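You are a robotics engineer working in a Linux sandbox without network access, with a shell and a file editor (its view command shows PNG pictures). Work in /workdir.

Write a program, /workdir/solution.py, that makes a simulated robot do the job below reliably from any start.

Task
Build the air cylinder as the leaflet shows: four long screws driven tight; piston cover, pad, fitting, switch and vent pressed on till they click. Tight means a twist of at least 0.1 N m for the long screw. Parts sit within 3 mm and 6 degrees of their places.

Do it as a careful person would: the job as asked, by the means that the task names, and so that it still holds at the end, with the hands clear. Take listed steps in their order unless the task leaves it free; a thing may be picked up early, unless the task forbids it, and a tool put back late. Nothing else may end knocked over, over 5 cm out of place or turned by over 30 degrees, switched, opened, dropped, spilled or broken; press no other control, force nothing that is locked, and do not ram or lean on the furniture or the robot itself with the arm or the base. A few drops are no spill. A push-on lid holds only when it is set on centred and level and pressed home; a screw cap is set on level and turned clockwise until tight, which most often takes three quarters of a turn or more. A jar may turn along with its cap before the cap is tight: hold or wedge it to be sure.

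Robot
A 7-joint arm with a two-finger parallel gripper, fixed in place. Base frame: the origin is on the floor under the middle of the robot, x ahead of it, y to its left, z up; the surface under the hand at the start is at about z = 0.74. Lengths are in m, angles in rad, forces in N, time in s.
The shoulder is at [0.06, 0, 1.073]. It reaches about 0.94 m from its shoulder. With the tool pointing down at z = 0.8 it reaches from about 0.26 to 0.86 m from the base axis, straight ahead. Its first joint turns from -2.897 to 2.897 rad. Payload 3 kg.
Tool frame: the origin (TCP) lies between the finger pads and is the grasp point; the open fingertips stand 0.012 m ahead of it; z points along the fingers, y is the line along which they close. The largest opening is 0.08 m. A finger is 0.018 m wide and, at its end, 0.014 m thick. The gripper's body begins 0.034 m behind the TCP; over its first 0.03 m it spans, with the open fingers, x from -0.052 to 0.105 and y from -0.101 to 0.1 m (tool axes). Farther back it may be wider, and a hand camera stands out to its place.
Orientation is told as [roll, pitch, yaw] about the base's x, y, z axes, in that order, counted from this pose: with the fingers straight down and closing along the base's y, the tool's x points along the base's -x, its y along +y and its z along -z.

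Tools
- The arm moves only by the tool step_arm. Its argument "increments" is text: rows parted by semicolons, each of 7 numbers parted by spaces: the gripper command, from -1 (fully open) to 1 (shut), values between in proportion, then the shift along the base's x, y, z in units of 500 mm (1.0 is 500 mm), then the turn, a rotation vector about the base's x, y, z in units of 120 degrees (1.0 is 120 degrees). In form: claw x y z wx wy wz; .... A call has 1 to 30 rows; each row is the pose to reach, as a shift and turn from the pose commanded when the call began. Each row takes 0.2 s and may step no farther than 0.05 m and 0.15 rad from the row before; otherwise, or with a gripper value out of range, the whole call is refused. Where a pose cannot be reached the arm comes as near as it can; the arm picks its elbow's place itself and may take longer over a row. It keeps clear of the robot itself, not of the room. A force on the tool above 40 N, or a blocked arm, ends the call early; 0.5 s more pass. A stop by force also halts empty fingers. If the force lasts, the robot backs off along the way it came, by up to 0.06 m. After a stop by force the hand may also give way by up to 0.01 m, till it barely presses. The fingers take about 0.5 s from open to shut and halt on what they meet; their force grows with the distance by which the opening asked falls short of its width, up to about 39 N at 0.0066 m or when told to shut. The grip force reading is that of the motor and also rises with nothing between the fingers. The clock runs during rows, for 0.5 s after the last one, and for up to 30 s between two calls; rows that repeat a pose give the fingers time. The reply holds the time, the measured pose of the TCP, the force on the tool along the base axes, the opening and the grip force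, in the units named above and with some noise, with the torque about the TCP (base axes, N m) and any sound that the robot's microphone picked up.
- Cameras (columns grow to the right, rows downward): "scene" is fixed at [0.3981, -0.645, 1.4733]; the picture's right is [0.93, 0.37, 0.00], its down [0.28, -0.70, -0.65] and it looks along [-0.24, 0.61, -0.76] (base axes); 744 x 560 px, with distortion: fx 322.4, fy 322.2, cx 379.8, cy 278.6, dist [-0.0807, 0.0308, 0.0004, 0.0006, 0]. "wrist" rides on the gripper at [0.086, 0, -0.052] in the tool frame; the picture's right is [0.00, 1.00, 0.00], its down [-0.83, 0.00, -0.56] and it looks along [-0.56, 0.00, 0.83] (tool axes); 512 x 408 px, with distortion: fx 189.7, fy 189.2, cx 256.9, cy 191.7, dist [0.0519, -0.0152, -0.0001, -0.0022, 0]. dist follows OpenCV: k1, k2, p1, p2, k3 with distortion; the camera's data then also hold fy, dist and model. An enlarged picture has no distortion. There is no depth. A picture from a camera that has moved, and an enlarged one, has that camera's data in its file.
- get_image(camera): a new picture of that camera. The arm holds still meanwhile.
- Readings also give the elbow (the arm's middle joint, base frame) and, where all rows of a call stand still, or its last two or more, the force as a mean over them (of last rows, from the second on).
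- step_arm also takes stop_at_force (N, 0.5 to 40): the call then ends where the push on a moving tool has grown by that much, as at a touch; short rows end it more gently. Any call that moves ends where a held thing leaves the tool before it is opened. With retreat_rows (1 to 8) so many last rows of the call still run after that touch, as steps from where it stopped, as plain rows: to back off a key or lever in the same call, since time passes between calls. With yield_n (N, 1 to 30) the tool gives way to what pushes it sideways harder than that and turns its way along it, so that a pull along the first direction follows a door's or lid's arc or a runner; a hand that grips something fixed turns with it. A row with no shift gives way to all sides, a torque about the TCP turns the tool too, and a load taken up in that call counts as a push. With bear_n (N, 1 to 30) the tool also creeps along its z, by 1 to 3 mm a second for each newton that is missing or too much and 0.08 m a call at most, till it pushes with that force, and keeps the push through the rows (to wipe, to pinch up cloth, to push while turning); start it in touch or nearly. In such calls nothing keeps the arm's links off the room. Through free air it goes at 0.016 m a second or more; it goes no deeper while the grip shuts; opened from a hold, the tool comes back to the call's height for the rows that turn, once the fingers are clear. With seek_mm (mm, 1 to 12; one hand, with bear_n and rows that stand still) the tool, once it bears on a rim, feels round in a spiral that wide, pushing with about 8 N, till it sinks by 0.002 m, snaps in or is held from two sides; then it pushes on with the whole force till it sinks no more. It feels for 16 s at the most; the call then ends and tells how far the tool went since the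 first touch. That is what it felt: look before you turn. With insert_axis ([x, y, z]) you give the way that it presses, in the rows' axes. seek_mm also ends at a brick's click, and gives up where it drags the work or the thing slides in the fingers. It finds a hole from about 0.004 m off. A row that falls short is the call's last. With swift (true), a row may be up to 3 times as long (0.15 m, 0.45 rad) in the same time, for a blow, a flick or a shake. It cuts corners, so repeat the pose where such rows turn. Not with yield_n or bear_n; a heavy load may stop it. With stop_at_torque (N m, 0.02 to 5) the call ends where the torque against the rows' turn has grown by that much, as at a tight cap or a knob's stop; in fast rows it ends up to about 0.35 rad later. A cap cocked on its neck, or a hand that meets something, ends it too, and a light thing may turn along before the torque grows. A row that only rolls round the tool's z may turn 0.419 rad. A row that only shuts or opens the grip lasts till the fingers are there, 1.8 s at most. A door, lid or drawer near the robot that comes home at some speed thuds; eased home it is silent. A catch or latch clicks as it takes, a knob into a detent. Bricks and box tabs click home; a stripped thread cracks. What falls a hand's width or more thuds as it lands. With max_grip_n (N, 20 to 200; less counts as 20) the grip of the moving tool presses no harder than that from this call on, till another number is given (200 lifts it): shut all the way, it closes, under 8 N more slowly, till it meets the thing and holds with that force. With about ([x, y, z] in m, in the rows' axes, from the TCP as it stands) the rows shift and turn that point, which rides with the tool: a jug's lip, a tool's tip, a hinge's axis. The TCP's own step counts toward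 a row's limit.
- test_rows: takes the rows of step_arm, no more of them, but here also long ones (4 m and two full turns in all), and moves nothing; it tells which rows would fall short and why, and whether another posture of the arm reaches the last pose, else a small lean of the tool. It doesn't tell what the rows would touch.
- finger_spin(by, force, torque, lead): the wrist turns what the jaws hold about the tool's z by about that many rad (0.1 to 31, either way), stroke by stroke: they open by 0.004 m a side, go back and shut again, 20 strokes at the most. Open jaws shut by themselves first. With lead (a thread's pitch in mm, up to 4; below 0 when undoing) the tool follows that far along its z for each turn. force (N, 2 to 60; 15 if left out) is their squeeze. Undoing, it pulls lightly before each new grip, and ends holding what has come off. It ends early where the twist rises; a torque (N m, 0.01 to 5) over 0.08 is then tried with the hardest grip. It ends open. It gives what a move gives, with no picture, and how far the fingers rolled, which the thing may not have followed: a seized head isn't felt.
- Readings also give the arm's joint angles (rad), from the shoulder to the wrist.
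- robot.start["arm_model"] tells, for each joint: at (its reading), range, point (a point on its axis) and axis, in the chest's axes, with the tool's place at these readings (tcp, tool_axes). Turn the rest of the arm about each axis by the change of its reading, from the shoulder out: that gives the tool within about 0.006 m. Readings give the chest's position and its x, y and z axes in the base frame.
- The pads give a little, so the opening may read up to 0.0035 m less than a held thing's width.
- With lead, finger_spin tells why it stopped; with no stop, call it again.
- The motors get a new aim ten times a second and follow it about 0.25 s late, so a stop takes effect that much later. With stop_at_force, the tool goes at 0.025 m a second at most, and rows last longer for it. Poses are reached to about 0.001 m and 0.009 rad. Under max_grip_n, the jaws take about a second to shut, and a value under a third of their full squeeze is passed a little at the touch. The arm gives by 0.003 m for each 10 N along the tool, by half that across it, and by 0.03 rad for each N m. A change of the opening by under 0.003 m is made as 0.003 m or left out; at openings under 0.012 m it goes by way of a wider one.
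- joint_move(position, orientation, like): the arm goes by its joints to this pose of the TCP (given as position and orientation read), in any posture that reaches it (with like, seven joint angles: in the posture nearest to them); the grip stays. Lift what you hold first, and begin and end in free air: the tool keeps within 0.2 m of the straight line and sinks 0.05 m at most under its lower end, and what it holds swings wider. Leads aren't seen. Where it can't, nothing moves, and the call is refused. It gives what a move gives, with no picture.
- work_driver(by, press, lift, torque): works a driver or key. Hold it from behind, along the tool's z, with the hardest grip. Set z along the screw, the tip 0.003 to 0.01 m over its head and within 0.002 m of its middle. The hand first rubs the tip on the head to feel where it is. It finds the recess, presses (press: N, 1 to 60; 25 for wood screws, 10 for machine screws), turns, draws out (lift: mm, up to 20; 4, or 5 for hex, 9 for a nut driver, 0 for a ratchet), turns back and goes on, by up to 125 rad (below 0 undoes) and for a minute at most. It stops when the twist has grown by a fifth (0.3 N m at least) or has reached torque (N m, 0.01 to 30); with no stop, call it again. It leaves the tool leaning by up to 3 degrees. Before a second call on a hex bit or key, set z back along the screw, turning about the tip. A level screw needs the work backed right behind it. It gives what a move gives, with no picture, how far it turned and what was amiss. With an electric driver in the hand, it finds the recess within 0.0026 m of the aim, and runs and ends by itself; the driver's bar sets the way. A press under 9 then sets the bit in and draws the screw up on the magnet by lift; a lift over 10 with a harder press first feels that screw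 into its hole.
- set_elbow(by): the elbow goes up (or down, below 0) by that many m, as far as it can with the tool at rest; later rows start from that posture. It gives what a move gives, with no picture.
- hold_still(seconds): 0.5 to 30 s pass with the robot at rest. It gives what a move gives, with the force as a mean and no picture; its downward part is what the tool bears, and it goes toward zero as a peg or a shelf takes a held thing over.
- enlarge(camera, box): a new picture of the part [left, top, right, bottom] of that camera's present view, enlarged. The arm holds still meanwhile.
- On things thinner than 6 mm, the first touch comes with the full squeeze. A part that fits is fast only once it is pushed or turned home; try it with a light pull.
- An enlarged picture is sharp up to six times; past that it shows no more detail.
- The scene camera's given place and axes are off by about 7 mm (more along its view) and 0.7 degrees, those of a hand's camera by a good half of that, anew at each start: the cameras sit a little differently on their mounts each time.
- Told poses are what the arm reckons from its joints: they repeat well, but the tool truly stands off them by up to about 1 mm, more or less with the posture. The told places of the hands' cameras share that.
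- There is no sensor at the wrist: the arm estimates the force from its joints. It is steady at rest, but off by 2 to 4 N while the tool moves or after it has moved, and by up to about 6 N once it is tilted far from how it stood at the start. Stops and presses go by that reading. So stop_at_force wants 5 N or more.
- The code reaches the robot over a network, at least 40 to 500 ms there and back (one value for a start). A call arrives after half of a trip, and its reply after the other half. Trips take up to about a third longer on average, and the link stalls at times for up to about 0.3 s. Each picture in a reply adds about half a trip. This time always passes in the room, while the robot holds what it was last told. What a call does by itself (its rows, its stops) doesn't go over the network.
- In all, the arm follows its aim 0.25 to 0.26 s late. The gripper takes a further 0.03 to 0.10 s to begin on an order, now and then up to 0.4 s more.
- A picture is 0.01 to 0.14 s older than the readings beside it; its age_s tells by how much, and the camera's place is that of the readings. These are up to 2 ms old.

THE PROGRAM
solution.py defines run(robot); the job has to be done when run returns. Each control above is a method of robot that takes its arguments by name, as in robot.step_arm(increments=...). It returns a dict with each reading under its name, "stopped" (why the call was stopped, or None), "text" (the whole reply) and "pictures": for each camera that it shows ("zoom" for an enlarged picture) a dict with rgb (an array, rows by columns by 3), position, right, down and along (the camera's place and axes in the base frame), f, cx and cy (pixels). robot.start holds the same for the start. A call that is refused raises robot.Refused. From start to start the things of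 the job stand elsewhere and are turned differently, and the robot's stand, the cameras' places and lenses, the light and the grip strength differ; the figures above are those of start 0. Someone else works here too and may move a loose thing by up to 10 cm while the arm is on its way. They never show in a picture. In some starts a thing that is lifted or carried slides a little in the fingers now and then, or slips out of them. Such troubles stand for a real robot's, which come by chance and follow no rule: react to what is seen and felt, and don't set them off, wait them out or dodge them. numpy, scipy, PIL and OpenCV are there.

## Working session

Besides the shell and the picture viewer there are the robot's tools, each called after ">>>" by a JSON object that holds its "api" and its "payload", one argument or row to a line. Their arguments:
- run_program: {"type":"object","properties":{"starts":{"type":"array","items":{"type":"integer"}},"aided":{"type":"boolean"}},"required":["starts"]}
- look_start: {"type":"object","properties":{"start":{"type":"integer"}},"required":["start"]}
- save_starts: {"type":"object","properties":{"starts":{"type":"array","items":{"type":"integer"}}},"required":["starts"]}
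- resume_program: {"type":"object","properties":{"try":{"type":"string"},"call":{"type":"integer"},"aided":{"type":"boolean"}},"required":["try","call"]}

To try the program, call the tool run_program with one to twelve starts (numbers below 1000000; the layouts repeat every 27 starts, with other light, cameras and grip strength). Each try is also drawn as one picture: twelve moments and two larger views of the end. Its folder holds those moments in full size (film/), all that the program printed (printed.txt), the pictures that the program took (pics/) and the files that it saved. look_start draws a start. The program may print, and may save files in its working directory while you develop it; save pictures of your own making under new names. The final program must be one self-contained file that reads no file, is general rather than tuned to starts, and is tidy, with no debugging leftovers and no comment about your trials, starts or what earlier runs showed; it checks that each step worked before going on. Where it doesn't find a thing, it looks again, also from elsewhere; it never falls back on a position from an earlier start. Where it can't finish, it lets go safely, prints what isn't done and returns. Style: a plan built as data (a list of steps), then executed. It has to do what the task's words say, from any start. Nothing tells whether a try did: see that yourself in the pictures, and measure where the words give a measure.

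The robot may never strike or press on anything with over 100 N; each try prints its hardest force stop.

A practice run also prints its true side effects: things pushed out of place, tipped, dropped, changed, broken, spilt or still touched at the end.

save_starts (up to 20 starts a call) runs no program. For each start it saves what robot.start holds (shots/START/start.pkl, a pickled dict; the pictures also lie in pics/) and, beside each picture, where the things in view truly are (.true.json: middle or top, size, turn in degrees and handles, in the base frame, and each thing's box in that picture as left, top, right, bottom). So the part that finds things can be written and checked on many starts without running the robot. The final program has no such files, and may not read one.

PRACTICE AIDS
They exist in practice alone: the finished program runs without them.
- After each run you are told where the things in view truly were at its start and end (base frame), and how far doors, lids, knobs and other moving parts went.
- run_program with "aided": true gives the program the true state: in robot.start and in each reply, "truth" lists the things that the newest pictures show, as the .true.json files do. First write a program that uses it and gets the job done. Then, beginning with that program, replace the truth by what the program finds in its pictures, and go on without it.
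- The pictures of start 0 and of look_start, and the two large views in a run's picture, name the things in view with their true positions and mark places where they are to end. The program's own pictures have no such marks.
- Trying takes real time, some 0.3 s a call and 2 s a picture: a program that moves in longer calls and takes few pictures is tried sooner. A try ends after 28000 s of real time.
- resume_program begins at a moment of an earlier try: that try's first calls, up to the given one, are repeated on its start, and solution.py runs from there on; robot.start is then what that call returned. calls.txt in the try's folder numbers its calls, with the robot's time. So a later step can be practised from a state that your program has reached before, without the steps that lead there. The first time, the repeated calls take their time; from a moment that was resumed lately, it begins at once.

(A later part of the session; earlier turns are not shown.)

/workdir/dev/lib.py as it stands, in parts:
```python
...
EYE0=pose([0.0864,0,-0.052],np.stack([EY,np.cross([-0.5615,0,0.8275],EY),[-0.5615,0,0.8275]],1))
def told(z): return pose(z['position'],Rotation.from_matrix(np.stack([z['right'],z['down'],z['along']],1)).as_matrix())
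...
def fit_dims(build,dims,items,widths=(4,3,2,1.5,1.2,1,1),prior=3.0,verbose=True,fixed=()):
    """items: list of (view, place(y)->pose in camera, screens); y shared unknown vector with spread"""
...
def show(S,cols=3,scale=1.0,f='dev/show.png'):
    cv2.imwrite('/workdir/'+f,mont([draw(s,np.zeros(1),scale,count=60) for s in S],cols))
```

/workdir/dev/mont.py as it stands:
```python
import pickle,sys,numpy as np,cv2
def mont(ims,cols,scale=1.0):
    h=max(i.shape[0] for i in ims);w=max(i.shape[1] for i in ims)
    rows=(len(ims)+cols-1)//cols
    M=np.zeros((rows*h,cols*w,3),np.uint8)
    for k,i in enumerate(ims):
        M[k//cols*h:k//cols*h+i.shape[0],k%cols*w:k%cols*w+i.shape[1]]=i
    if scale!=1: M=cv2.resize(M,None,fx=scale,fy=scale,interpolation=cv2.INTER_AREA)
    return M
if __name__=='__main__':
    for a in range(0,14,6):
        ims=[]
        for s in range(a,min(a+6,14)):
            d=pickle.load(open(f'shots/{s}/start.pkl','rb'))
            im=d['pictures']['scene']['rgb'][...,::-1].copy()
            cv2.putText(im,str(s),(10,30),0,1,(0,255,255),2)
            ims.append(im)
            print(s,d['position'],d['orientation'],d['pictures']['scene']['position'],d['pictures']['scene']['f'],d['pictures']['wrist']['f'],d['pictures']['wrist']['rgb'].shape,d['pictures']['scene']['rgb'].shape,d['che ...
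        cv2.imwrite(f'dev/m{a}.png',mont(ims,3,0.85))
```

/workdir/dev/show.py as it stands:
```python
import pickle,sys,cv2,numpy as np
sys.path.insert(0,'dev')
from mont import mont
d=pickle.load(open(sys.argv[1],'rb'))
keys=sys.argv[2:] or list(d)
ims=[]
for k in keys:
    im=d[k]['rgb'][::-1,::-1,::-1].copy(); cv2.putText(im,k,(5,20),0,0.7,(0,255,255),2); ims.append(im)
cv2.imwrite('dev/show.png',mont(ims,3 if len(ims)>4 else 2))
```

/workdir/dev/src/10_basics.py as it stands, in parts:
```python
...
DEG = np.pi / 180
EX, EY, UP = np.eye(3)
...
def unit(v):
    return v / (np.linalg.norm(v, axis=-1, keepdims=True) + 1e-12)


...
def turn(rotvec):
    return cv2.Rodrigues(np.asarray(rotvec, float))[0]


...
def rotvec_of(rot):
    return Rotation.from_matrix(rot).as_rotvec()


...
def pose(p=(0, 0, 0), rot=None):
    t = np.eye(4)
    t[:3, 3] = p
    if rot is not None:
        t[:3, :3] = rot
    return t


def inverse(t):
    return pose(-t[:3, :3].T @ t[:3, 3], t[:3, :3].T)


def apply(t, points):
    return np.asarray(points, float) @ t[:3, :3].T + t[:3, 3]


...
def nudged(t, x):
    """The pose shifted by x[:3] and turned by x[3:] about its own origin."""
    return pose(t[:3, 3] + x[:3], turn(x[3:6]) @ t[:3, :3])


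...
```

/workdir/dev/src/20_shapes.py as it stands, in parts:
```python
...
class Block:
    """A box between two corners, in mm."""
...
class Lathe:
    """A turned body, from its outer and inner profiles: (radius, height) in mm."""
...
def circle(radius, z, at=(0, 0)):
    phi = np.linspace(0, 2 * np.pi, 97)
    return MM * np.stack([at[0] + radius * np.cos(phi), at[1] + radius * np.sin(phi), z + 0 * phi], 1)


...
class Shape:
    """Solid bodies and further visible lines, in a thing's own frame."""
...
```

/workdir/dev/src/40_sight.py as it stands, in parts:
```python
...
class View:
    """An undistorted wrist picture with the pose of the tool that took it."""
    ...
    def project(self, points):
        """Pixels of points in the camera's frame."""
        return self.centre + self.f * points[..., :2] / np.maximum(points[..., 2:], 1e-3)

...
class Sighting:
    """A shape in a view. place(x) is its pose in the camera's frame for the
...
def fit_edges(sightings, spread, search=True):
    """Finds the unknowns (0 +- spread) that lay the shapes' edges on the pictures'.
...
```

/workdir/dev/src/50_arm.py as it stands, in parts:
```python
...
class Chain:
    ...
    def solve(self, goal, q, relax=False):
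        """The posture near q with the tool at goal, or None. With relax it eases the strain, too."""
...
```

>>> {"api": "run_program", "payload": {
  "starts": [4]
}}

```text
start 4: the program ran to its end; ended at 59 s after 33 calls; force stops 0; side effects: none; picture: runs/012_start4/film.png
truly, at the start (base frame, m): piston rod middle [0.427, 0.562, 0.818], turned 165.0 degrees; piston seal middle [0.6, 0.322, 0.744], turned 70.0 degrees; magnet ring middle [0.231, 0.431, 0.744], turned -41.0 degrees; piston seal middle [0.327, 0.818, 0.744], turned 50.0 degrees; return spring middle [0.067, 0.602, 0.76], turned -47.0 degrees; bumper ring middle [0.35, 0.72, 0.744], turned 15.0 degrees; barrel gasket middle [0.338, 0.429, 0.758], turned -22.0 degrees; cylinder barrel middle [0.642, 0.386, 0.79], turned 56.0 degrees; front cap middle [0.485, 0.201, 0.753], turned 88.0 degrees; rod bush middle [0.672, -0.024, 0.751], turned 115.0 degrees; piston cover middle [0.362, 0.628, 0.744], turned 48.0 degrees; stopper pad middle [0.577, 0.051, 0.751], turned -125.0 degrees; air fitting middle [0.521, 0.455, 0.748], turned 3.0 degrees; vent filter middle [0.188, 0.537, 0.748], turned 11.0 degrees; piston switch middle [0.301, 0.524, 0.775], turned -53.0 degrees; long screw middle [0.629, 0.141, 0.815], turned -45.0 degrees
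truly, at the end (base frame, m): piston rod middle [0.427, 0.562, 0.818], turned 165.0 degrees; piston seal middle [0.6, 0.322, 0.744], turned 70.0 degrees; magnet ring middle [0.231, 0.431, 0.744], turned -41.0 degrees; piston seal middle [0.327, 0.818, 0.744], turned 50.0 degrees; return spring middle [0.067, 0.602, 0.76], turned -47.0 degrees; bumper ring middle [0.35, 0.72, 0.744], turned 15.0 degrees; barrel gasket middle [0.338, 0.429, 0.758], turned -22.0 degrees; cylinder barrel middle [0.642, 0.386, 0.79], turned 56.0 degrees; front cap middle [0.485, 0.201, 0.753], turned 88.0 degrees; rod bush middle [0.672, -0.024, 0.751], turned 115.0 degrees; piston cover middle [0.362, 0.628, 0.744], turned 48.0 degrees; stopper pad middle [0.577, 0.051, 0.751], turned -125.0 degrees; air fitting middle [0.521, 0.455, 0.748], turned 3.0 degrees; vent filter middle [0.188, 0.537, 0.748], turned 11.0 degrees; piston switch middle [0.301, 0.524, 0.775], turned -53.0 degrees; long screw middle [0.629, 0.141, 0.815], turned -45.0 degrees
0.    0.01] [0.  0.4 0.4] [0.  0.4 0.4] [-1.4  2.8 -2.9] [-2.1 -0.7 -2.5]
   told-vs-tcp [ 0.4 -0.9 -0.1] [ 0.3 -0.9  0.1] [-0.4  0.7  0.6]
dt 3.5 [ 1.   -0.16  0.01  2.42  0.21  0.75 -0.92] [ 0.04 -0.   -0.03  0.   -0.01 -0.    0.01] [-0.3  0.4  0.3] [-0.3  0.4  0.5] [-0.6 -2.1 -3.2] [-1.   1.5 -0.6]
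   told-vs-tcp [0.6 0.1 0. ] [ 0.  -0.5 -0.1] [-1.  -0.6 -0.2]
dt 4.6 [ 1.66  0.14 -0.25  2.02 -0.2   1.    1.74] [-0.14 -0.    0.14 -0.   -0.02  0.    0.01] [0.1 0.8 0.3] [0.2 0.6 0.2] [0.2 1.  3.2] [-0.3 -0.4 -1. ]
   told-vs-tcp [-0.6 -0.4  0.3] [ 0.5 -0.6 -0.2] [ 0.3 -0.2 -0.7]
dt 4.7 [ 0.82 -0.28  0.03  2.65  0.24  0.64 -0.93] [-0.01  0.    0.   -0.    0.    0.   -0.01] [ 0.2  0.2 -0.2] [ 0.2  0.2 -0.1] [-2.   0.9  1.4] [-1.3  0.7  0.5]
   told-vs-tcp [ 0.7 -0.1 -0.2] [ 0.1 -0.7  0. ] [-2.6 -1.1 -0.8]
dt 4.1 [ 1.05 -0.16  0.17  2.49 -0.24  0.75  1.4 ] [-0.07 -0.01  0.07  0.    0.02 -0.01 -0.01] [-0.2 -0.1  0.1] [-0.2 -0.1  0.2] [ 2.9 -1.  -0.2] [-0.6  0.8 -0.4]
   told-vs-tcp [-0.5 -0.5  0.1] [ 0.5 -0.6  0.1] [-0.   0.5 -0.2]
dt 2.2 [ 0.46 -0.35  0.    2.64 -0.06  0.77  0.52] [-0.01 -0.    0.01  0.    0.01 -0.   -0.01] [-0.1 -0.3  0.3] [-0.3  0.2  0.1] [ 1.9 -3.  -2.6] [-2.4  1.3  0.4]
   told-vs-tcp [ 0.  -0.7  0.1] [-0.  -0.7 -0.1] [ 1.7  0.5 -1.3]
dt 3.1 [ 0.21 -0.27  0.01  2.55  0.12  0.81 -1.05] [ 0.01 -0.   -0.01  0.   -0.   -0.    0.  ] [-0.2 -0.4  0.1] [-0.2 -0.4  0.1] [ 0.9 -0.4 -1.8] [-1.4  1.5 -1.7]
   told-vs-tcp [ 0.1 -0.4  0.1] [ 0.4 -0.2 -0.1] [ 0.  -0.6 -1. ]
[array([ 0.98, -0.05, -0.04,  2.49, -1.93,  1.02, -0.66]), array([ 2.3 ,  1.29, -1.41,  2.13,  2.68, -0.23,  1.92])]
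dt 3.8 [ 0.98 -0.05 -0.04  2.49 -1.93  1.02 -0.66] [-0.23 -0.    0.23 -0.    0.   -0.01  0.  ] [-0.1  0.2 -0.2] [ 0.2 -0.1 -0.2] [-2.5 -0.6  1. ] [-0.7  3.5  0.6]
 pred [ 0.76218198  0.20565566  0.20073817  2.47057955 -2.03915852  1.15339775
 -0.44570513] [0.761, 0.204, 0.202, 2.471, -2.04, 1.155, -0.447] [0.1, 3.1, -2.2]
 hold [0.761, 0.204, 0.202, 2.471, -2.039, 1.152, -0.449] [0.1, 2.8, -2.3]
[array([0.37, 0.  , 0.06, 2.44, 1.76, 1.14, 0.71]), array([-0.75,  1.09,  1.22,  2.06, -2.29, -0.5 , -2.27])]
dt 5.7 [0.37 0.   0.06 2.44 1.76 1.14 0.71] [ 0.2  0.  -0.2  0.  -0.  -0.  -0. ] [0.1 0.1 0.4] [0.  0.2 0.3] [-2.3 -3.8  1.2] [-1.5  2.2 -2.7]
 pred [ 0.56561258  0.24609119 -0.14239979  2.41023256  1.85365188  1.22436425
  0.48902152] [0.548, 0.248, -0.127, 2.41, 1.85, 1.223, 0.482] [0.0, 2.6, -1.9]
 hold [0.55, 0.244, -0.127, 2.41, 1.85, 1.22, 0.485] [0.0, 2.5, -1.7]
```

```bash
cd /workdir && python3 dev/show.py runs/012_start4/close.pkl && python3 -c "
import cv2; im=cv2.imread('dev/show.png'); print(im.shape)"
```

```text
(1230, 1536, 3)
```

View /workdir/dev/show.png

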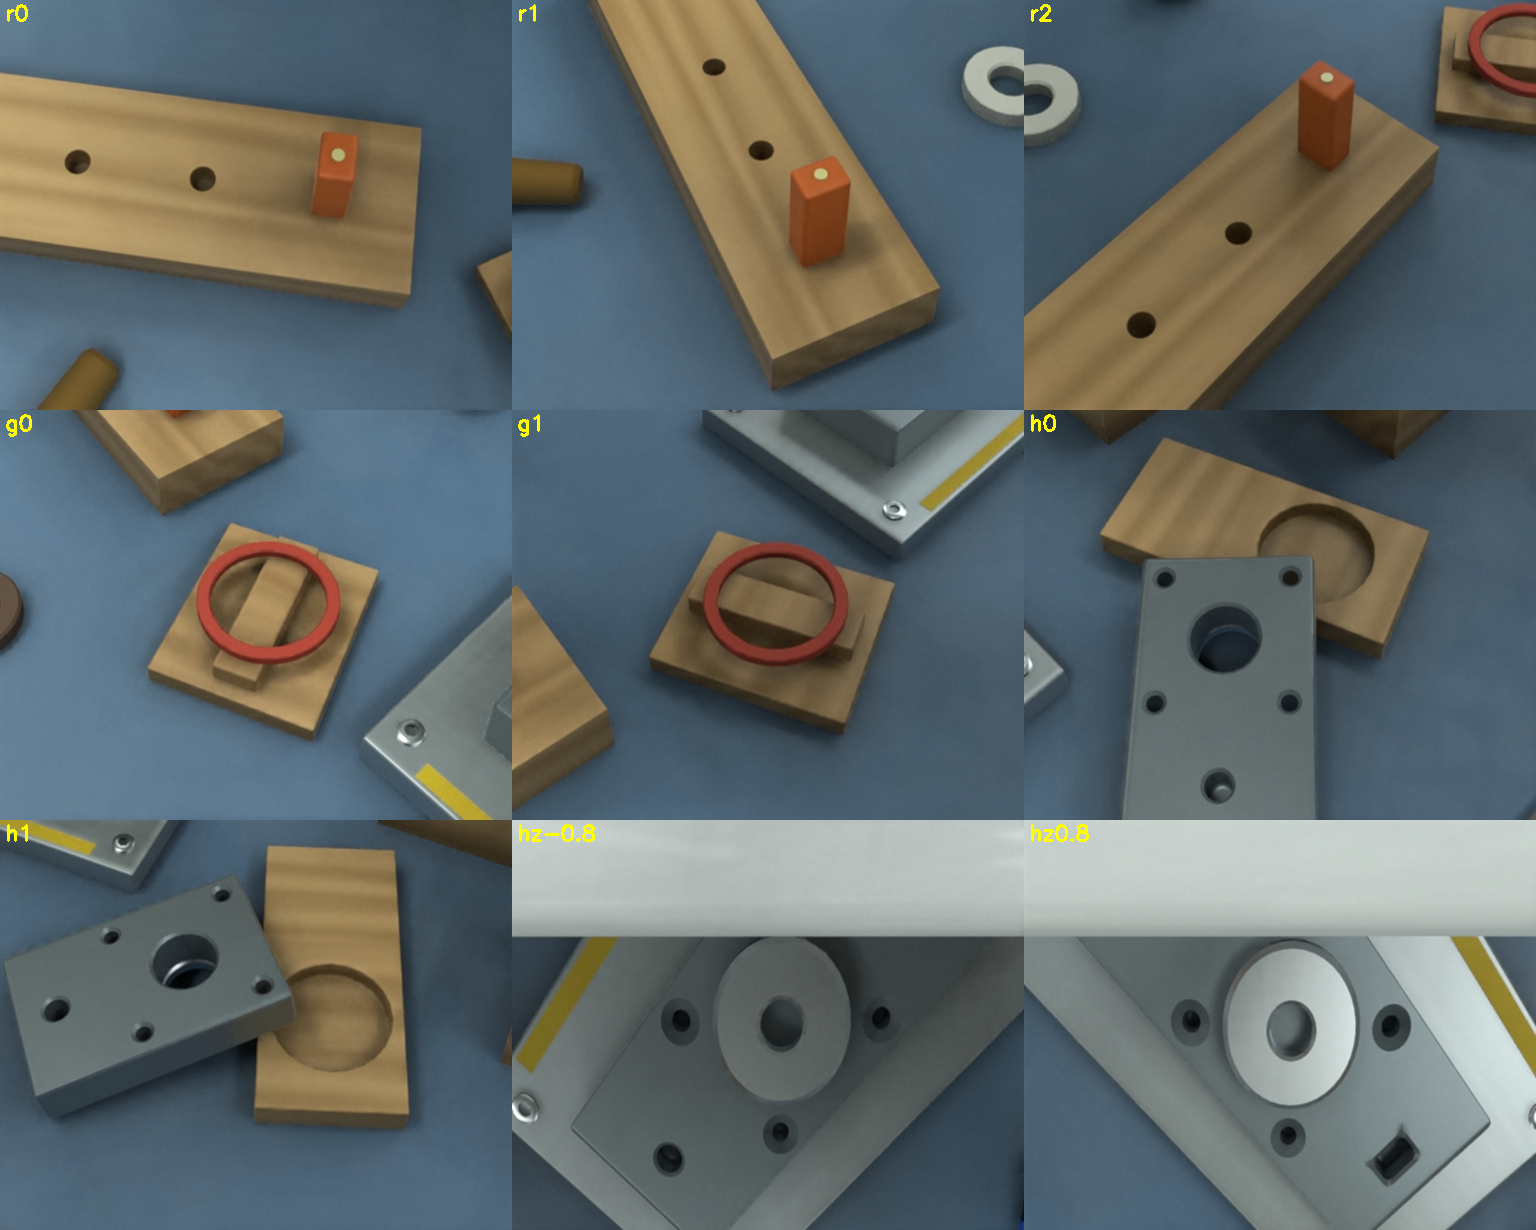

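```bash
cd /workdir && cat > dev/cal4.py <<'E'
from lib import *
import json
eye,F=pickle.load(open('dev/eye4.pkl','rb'))
d=pickle.load(open('runs/012_start4/close.pkl','rb'))
for k,n in dict(d0='023',d1='025',d2='028',s0='030',s1='031',l0='033').items():
    z=json.load(open(f'runs/011_start4/pics/{n}_zoom.json')); z['rgb']=cv2.imread(f'runs/011_start4/pics/{n}_zoom.png')[...,::-1].copy(); d[k]=z
V={k:View(z,told(z)@inverse(EYE0),0.08) for k,z in d.items()}
def ray(k,u,v):
    w=V[k]; c=w.tool@eye; p=np.array([511-u%512,409-v%410]); return c[:3,3],c[:3,:3]@unit(np.r_[(p-w.centre)/w.f,1])
def tri(*obs):
    A=0;b=0
    for o in obs:
        c,r=ray(*o); M=np.eye(3)-np.outer(r,r); A=A+M; b=b+M@c
    return np.linalg.solve(A,b)
def onz(z,*o):
    c,r=ray(*o); return c+r*(z-c[2])/r[2]
if __name__=='__main__':
    print('edriver top',tri(('d0',75,155),('d1',805,200),('d2',1095,222)))
    print('ydriver top',tri(('d0',262,193),('d1',853,126),('d2',1250,151)))
    print('drack corner',tri(('d0',343,256),('d2',1296,137)),tri(('d0',351,361),('d2',1347,210)),tri(('d0',40,352),('d2',1118,364)))
    print('bar end',tri(('d0',114,322),('d1',848,372),('d2',1168,303)))
    print('screws',tri(('d2',1289,345),('s0',146,643)),tri(('d2',1452,224),('s0',368,443)))
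    print('srack',tri(('d2',1234,335),('s0',82,708)),tri(('d2',1422,200),('s0',334,481)),tri(('d2',1473,265),('s0',424,550)))
    print('switch',tri(('r0',338,155),('r1',820,174),('r2',1327,77)),'rack',tri(('r0',421,128),('r1',939,287)),tri(('r0',409,294),('r1',772,359),('r2',1438,148)))
    print('holes',tri(('r0',203,179),('r1',761,150),('r2',1238,233)),tri(('r0',77,162),('r1',714,67),('r2',1141,325)))
    print('leaf',[onz(0.742,'l0',*p) for p in ((1155,786),(1524,773))])
    print('gh',[onz(0.75,'g0',*p) for p in ((232,523),(378,571),(314,733),(149,668))])
    print('ch',[onz(0.75,'h1',*p) for p in ((268,846),(394,851),(409,1113),(255,1107))])
    print(F)
E
python3 dev/cal4.py; head -12 runs/012_start4/printed.txt | cut -c1-150
```

```text
edriver top [0.6595 0.2369 0.9662]
ydriver top [0.7181 0.1778 0.9368]
drack corner [0.7817 0.161  0.8096] [0.7322 0.1136 0.8072] [0.6003 0.2464 0.8182]
bar end [0.6399 0.2173 0.8481]
screws [0.6293 0.1395 0.8817] [0.7141 0.0551 0.883 ]
srack [0.6324 0.1777 0.7988] [0.7535 0.0579 0.797 ] [0.7124 0.0158 0.7948]
switch [0.3017 0.5229 0.8029] rack [0.3435 0.517  0.7623] [0.2959 0.4812 0.7614]
holes [0.2747 0.559  0.7618] [0.2474 0.5951 0.7616]
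leaf [array([0.4842, 0.6241, 0.742 ]), array([0.7947, 0.3383, 0.742 ])]
gh [array([0.3242, 0.4702, 0.75  ]), array([0.3786, 0.4482, 0.75  ]), array([0.3538, 0.3831, 0.75  ]), array([0.2989, 0.4056, 0.75  ])]
ch [array([0.5502, 0.2492, 0.75  ]), array([0.5954, 0.2284, 0.75  ]), array([0.5501, 0.1282, 0.75  ]), array([0.5045, 0.1486, 0.75  ])]
[[ 0.7081  0.7061 -0.0006  0.4709]
 [-0.7061  0.7081 -0.      0.356 ]
 [ 0.0004  0.0004  1.      0.7403]
 [ 0.      0.      0.      1.    ]]
no posture
no posture
dt 3.4 [1.17 0.09 0.02 2.   0.04 1.14 0.38] [-0.04  0.    0.04 -0.   -0.    0.    0.01] [0.  0.4 0.4] [0.  0.4 0.4] [-1.4  2.8 -2.9] [-2.1 -0.7 -2.5]
   told-vs-tcp [ 0.4 -0.9 -0.1] [ 0.3 -0.9  0.1] [-0.4  0.7  0.6]
dt 3.5 [ 1.   -0.16  0.01  2.42  0.21  0.75 -0.92] [ 0.04 -0.   -0.03  0.   -0.01 -0.    0.01] [-0.3  0.4  0.3] [-0.3  0.4  0.5] [-0.6 -2.1 -3.2] [-1.
   told-vs-tcp [0.6 0.1 0. ] [ 0.  -0.5 -0.1] [-1.  -0.6 -0.2]
dt 4.6 [ 1.66  0.14 -0.25  2.02 -0.2   1.    1.74] [-0.14 -0.    0.14 -0.   -0.02  0.    0.01] [0.1 0.8 0.3] [0.2 0.6 0.2] [0.2 1.  3.2] [-0.3 -0.4 -1
   told-vs-tcp [-0.6 -0.4  0.3] [ 0.5 -0.6 -0.2] [ 0.3 -0.2 -0.7]
dt 4.7 [ 0.82 -0.28  0.03  2.65  0.24  0.64 -0.93] [-0.01  0.    0.   -0.    0.    0.   -0.01] [ 0.2  0.2 -0.2] [ 0.2  0.2 -0.1] [-2.   0.9  1.4] [-1.
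   told-vs-tcp [ 0.7 -0.1 -0.2] [ 0.1 -0.7  0. ] [-2.6 -1.1 -0.8]
dt 4.1 [ 1.05 -0.16  0.17  2.49 -0.24  0.75  1.4 ] [-0.07 -0.01  0.07  0.    0.02 -0.01 -0.01] [-0.2 -0.1  0.1] [-0.2 -0.1  0.2] [ 2.9 -1.  -0.2] [-0.
   told-vs-tcp [-0.5 -0.5  0.1] [ 0.5 -0.6  0.1] [-0.   0.5 -0.2]
```

```bash
cd /workdir && cat > dev/cal5.py <<'E'
from cal4 import *
from scipy.optimize import least_squares
def part(keys,build,dims,T,spread,search=True,**kw):
    Vs=[V[k] for k in keys]
    S=[Sighting(v,build(**dims),lambda x,v=v:inverse(v.tool@eye)@nudged(T,x)) for v in Vs]
    x,sup=fit_edges(S,spread,search); T2=nudged(T,x)
    dims,y,S=fit_dims(build,dims,([(v,lambda y,v=v:inverse(v.tool@eye)@nudged(T2,y),[]) for v in Vs],spread),**kw)
    print('   ',keys[0],nudged(T2,y)[:3,3],rotvec_of(nudged(T2,y)[:3,:3])/DEG); return S
# leaflet
w=V['l0']; C=inverse(w.tool@eye); px=np.array([[511-u%512,409-v%410] for u,v in ((1155,786),(1524,773),(1527,510),(1144,517))])
def res(p):
    T=pose([p[0],p[1],0.742],turn(UP*p[2])@turn(EX*p[3])); P=np.array([[-p[4]/2,0,0],[p[4]/2,0,0],[p[4]/2,p[5],0],[-p[4]/2,p[5],0]])
    return (w.project(apply(C@T,P))-px).ravel()
r=least_squares(res,[.64,.48,-.78,1,.42,.3]); print('leaf',r.x,r.x[3]/DEG,r.fun)
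sp=[.003,.003,1e-4,1e-4,1e-4,.05]; box=lambda a,b,h:Shape(Block((-a,-b,0),(a,b,h)))
W=dict(widths=(8,6,4,3,2,1.5,1.2,1),prior=6.)
S=part(['d0','d2','d1'],box,dict(a=93,b=35,h=70),pose([.69,.205,.7403],turn(UP*-.79)),sp,**W)
S+=part(['s0','d2'],box,dict(a=85,b=29,h=57),pose([.672,.097,.7403],turn(UP*-.785)),sp,**W)
S+=part(['g0','g1'],lambda a,b,h,c,e,H:Shape(Block((-a,-b,0),(a,b,h)),Block((-c,-e,h),(c,e,H))),dict(a=29,b=35,h=10,c=7,e=29,H=16),pose([.339,.427,.7403],turn(UP*-.38)),sp,**W)
S+=part(['h0','h1'],box,dict(a=25,b=55,h=10),pose([.55,.189,.7403],turn(UP*-.43)),sp,**W)
S+=part(['r0','r1','r2'],lambda a,b,h,r,x:Shape(Block((-170,-b,0),(a,b,h)),lines=[circle(r,h,(-x,0)),circle(r,h,(-2*x,0))]),dict(a=30,b=30,h=21,r=4.5,x=45),pose([.3017,.5229,.7403],turn(UP*-.925)),sp,**W)
S+=part(['r0','r1','r2'],lambda a,b,h,r:Shape(Block((-a,-b,14),(a,b,h)),lines=[circle(r,h)]),dict(a=6,b=8,h=54,r=2.2),pose([.3017,.5229,.7483],turn(UP*-.925)),sp)
show(S,5,0.7)
S=part(['d0','d2','d1'],lambda a,b,l,h:Shape(Block((-a,-b,l),(a,b,h))),dict(a=21,b=23,l=108,h=226),pose([.6595,.2369,.7403],turn(UP*-.79)),sp,**W)
S+=part(['s0','s1','d2'],lambda r,R,h,t,c:Shape(*[Lathe([(r,50),(r,h),(R,h),(R,t-c),(R-c,t)],at=(40*k,0)) for k in range(4)]),dict(r=3,R=5.5,h=130,t=134,c=.8),pose([.6293,.1395,.7483],turn(UP*-.785)),sp)
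show(S,3,1,'dev/show2.png')
E
python3 dev/cal5.py
```

```text
leaf [ 0.6391  0.4815 -0.7407  1.0479  0.4228  0.302 ] 60.04189360701261 [ 0.9155 -0.6492  0.4656  0.643  -0.4314 -0.3188 -0.9019  0.3335]
sup 0.67 a=95.21(0.16) b=35.15(0.15) h=70.49(0.53) | y [-1.47  1.73  0.    0.   -0.    0.4 ]
    d0 [0.6908 0.2064 0.7403] [  0.0003  -0.0001 -46.162 ]
sup 0.84 a=85.21(0.19) b=30.12(0.11) h=57.94(0.68) | y [ 0.92  0.59  0.    0.   -0.    0.7 ]
    s0 [0.6722 0.0974 0.7403] [  0.0001   0.     -44.8693]
sup 0.65 a=29.95(0.06) b=34.94(0.07) h=7.64(0.16) c=7.81(0.07) e=29.89(0.12) H=15.59(0.18) | y [ 0.96  0.96  0.07  0.   -0.    4.76]
    g0 [0.3385 0.4287 0.7403] [  0.0001  -0.0001 -21.4166]
sup 0.69 a=25.09(0.07) b=55.08(0.09) h=11.23(0.22) | y [-0.36  0.03  0.01  0.   -0.    0.29]
    h0 [0.5493 0.1878 0.7403] [  0.      -0.     -24.4306]
sup 0.72 a=30.09(0.38) b=30.09(0.06) h=21.80(0.16) r=4.38(0.08) x=45.13(0.24) | y [-0.09 -0.16  0.03  0.   -0.   -0.91]
    r0 [0.3017 0.523  0.7404] [  0.0001   0.0001 -52.9947]
sup 0.53 a=5.31(0.08) b=7.58(0.07) h=53.92(0.25) r=1.94(0.24) | y [ 0.2   0.62  0.01 -0.   -0.   38.25]
    r0 [0.3016 0.5232 0.7483] [ -0.0001  -0.0001 -52.7255]
sup 0.41 a=19.61(0.08) b=19.89(0.09) l=119.72(0.51) h=222.99(0.23) | y [ -2.99  -1.18   0.    -0.    -0.   -20.53]
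    d0 [0.6606 0.2361 0.7403] [  0.      -0.0002 -45.4011]
sup 0.66 r=2.98(0.03) R=5.40(0.05) h=130.68(0.29) t=134.58(0.22) c=0.92(0.07) | y [-0.37 -0.08  0.02 -0.01 -0.01  2.06]
    s0 [0.6294 0.1399 0.7483] [ -0.0006  -0.0006 -44.949 ]
```

View /workdir/dev/show2.png

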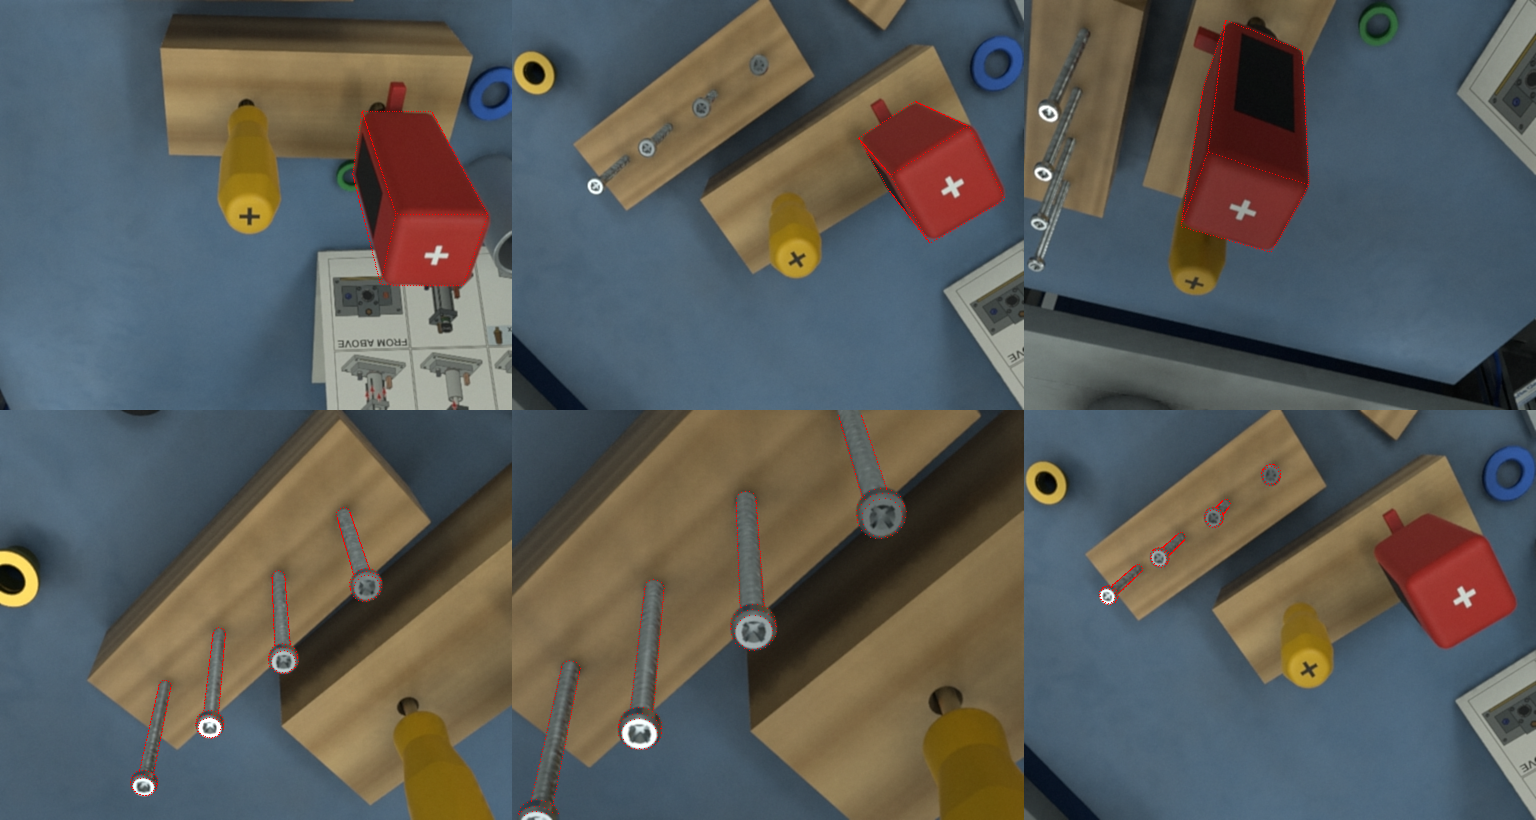

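```bash
cd /workdir && cat dev/e1.py | head -40; cat dev/sv.py; python3 - <<'E'
import pickle,cv2,sys,numpy as np
sys.path.insert(0,'dev')
from mont import mont
ims=[]
for s in (3,14,22):
    d=pickle.load(open(f'runs/009_start{s}/sv.pkl','rb'))
    L=[z for z in (d.values() if isinstance(d,dict) else d) if isinstance(z,dict) and 'rgb' in z]
    for z in L[:3]: ims.append(z['rgb'][::-1,::-1,::-1].copy()); print(z['position'],z['along'],z['f'])
cv2.imwrite('dev/show.png',mont(ims,3))
E
```

```text
def run(robot):
    a=Arm(robot)
    out={}
    a.go([0.47,0.02,1.1])
    F=np.array([0.469,0.353,0.77]); yaw=0.78
    a.go(F+[0,0,0.33],Rz(yaw)@R0)
    def at(name,p,R,P,half):
        a.go(p,R,hold=1)
        out[name]=zoom_at(robot,a,P,half); out[name]['q']=a.last['joint angles']
    for h in (0.19,0.10):
        for dy in (0,-1.57,1.57,2.6)[:4 if h>0.15 else 1]:
            at(f'f{h}_{dy}',F+[0,0,h],Rz(yaw+dy*0.5)@R0,F,0.075) if abs(dy)>2 else None
            at(f'f{h}_{dy}',F+[0,0,h],Rz(yaw+dy)@R0,F,0.075)
        a.go(F+[0,0,0.19],Rz(yaw+1.0)@R0)
    at('low',F+[0,0,0.05],Rz(yaw)@R0,F,0.05)
    at('tp',F+[0,0,0.19],Rz(yaw)@Ry(0.5)@R0,F,0.075)
    at('tm',F+Rz(yaw)@[-0.12,0,0.16],Rz(yaw)@Ry(-0.4)@R0,F,0.075)
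    at('hi',F+[0,0,0.33],Rz(yaw)@R0,F,0.075)
    r=robot.enlarge(camera='wrist',box=[206,235,306,315]); print(r.keys())
    def two(name,P,half,d=0.15,yaws=(0,),tilts=(0.35,-0.15),up=0.0):
        a.go([a.p[0],a.p[1],1.05])
        for k,t in enumerate(tilts):
            R=Rz(yaw+yaws[0])@Ry(t)@R0
            al=R@np.array([-np.sin(0.45),0,np.cos(0.45)])
            p=np.array(P)-al*d-R@CAM_T
            if k==0: a.go([p[0],p[1],1.05],R)
            at(f'{name}{k}',p,R,P,half)
    two('seal',[0.6,0.322,0.744],0.022,d=0.24)
    two('cap',[0.485,0.201,0.753],0.055,d=0.2)
    two('pad',[0.577,0.051,0.751],0.022,d=0.24)
    two('bush',[0.672,-0.024,0.751],0.022,d=0.26,yaws=(0.0,))
    two('wiper',[0.719,0.3,0.744],0.022,d=0.36,yaws=(-0.3,),tilts=(0.1,))
    two('cover',[0.362,0.628,0.744],0.022,d=0.26)
    two('bumper',[0.35,0.72,0.744],0.022,d=0.26,tilts=(0.2,))
    pickle.dump(out,open('close.pkl','wb'))
import pickle,sys,cv2,numpy as np,glob
sys.path.insert(0,'dev')
from mont import mont
ims=[]
for f in sorted(glob.glob('runs/*/sv.pkl')):
    d=pickle.load(open(f,'rb'))
    for k in (1,0,2):
        im=d['views'][k]['rgb'][::-1,::-1,::-1].copy(); cv2.putText(im,f.split('/')[1],(5,20),0,0.7,(0,255,255),2); ims.append(im)
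cv2.imwrite('dev/show.png',mont(ims[:9],3)); cv2.imwrite('dev/show2.png',mont(ims[9:18],3))Traceback (most recent call last):
  File "<stdin>", line 9, in <module>
  File "/workdir/dev/mont.py", line 3, in mont
    h=max(i.shape[0] for i in ims);w=max(i.shape[1] for i in ims)
ValueError: max() iterable argument is empty
```

View /workdir/dev/show.png

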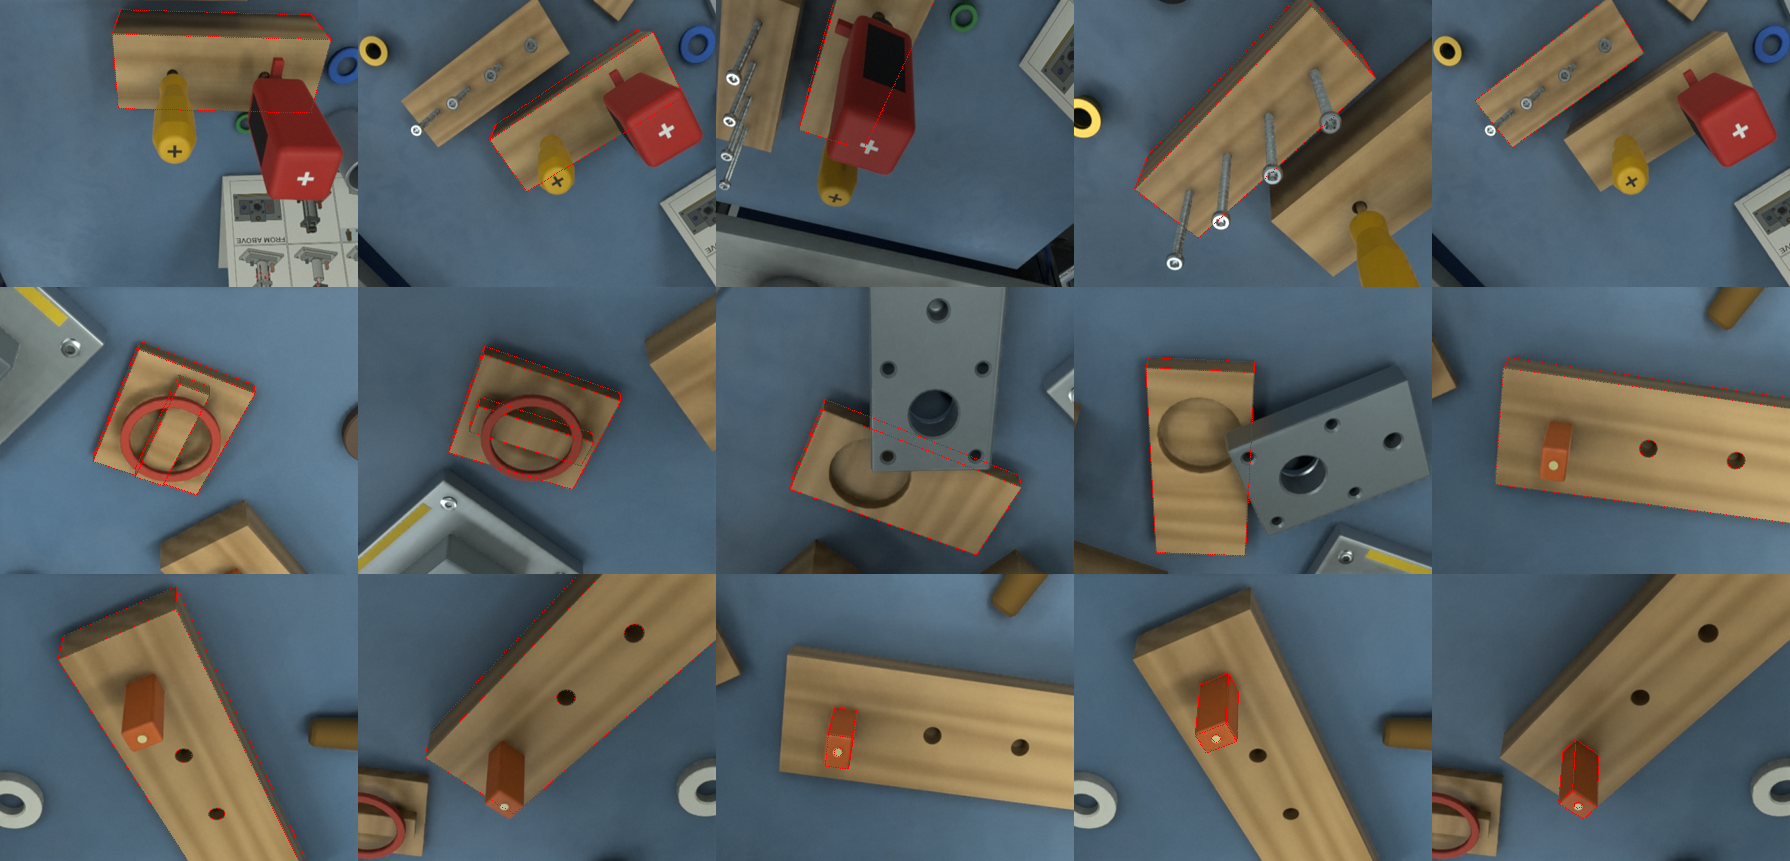

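```bash
cd /workdir && python3 - <<'E'
import pickle,cv2,sys,numpy as np
sys.path.insert(0,'dev')
from mont import mont
ims=[]
for s in (3,14,22):
    d=pickle.load(open(f'runs/009_start{s}/sv.pkl','rb'))
    for k in (1,0,2):
        z=d['views'][k]; ims.append(z['rgb'][::-1,::-1,::-1].copy()); print(z['position'],z['along'],z['f'],z['cx'],z['cy'])
cv2.imwrite('dev/show.png',mont(ims,3))
ims=[cv2.resize(pickle.load(open(f'shots/{s}/start.pkl','rb'))['pictures']['wrist']['rgb'][::-1,::-1,::-1],None,fx=.55,fy=.55,interpolation=cv2.INTER_AREA) for s in range(30)]
cv2.imwrite('dev/show2.png',mont(ims,6))
E
```

```text
[0.4418 0.3657 1.2397] [ 0.1757  0.1677 -0.9701] 311.2 256.0 273.7
[0.5768 0.1117 1.2396] [ 0.2393  0.055  -0.9694] 311.2 256.0 273.7
[ 0.5594 -0.1759  1.24  ] [ 0.2277 -0.0784 -0.9706] 311.2 256.0 273.7
[0.241  0.4982 1.2399] [ 0.0853  0.2295 -0.9695] 311.2 256.0 273.7
[0.4741 0.3317 1.2402] [ 0.1907  0.149  -0.9703] 311.2 256.0 273.7
[0.5858 0.0671 1.2404] [ 0.2405  0.0344 -0.9701] 311.2 256.0 273.7
[0.4411 0.3667 1.2402] [ 0.179   0.1668 -0.9696] 311.2 256.0 273.7
[0.5768 0.1126 1.24  ] [ 0.237   0.0511 -0.9702] 311.2 256.0 273.7
[ 0.5591 -0.1756  1.2403] [ 0.2311 -0.0782 -0.9698] 311.2 256.0 273.7
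```

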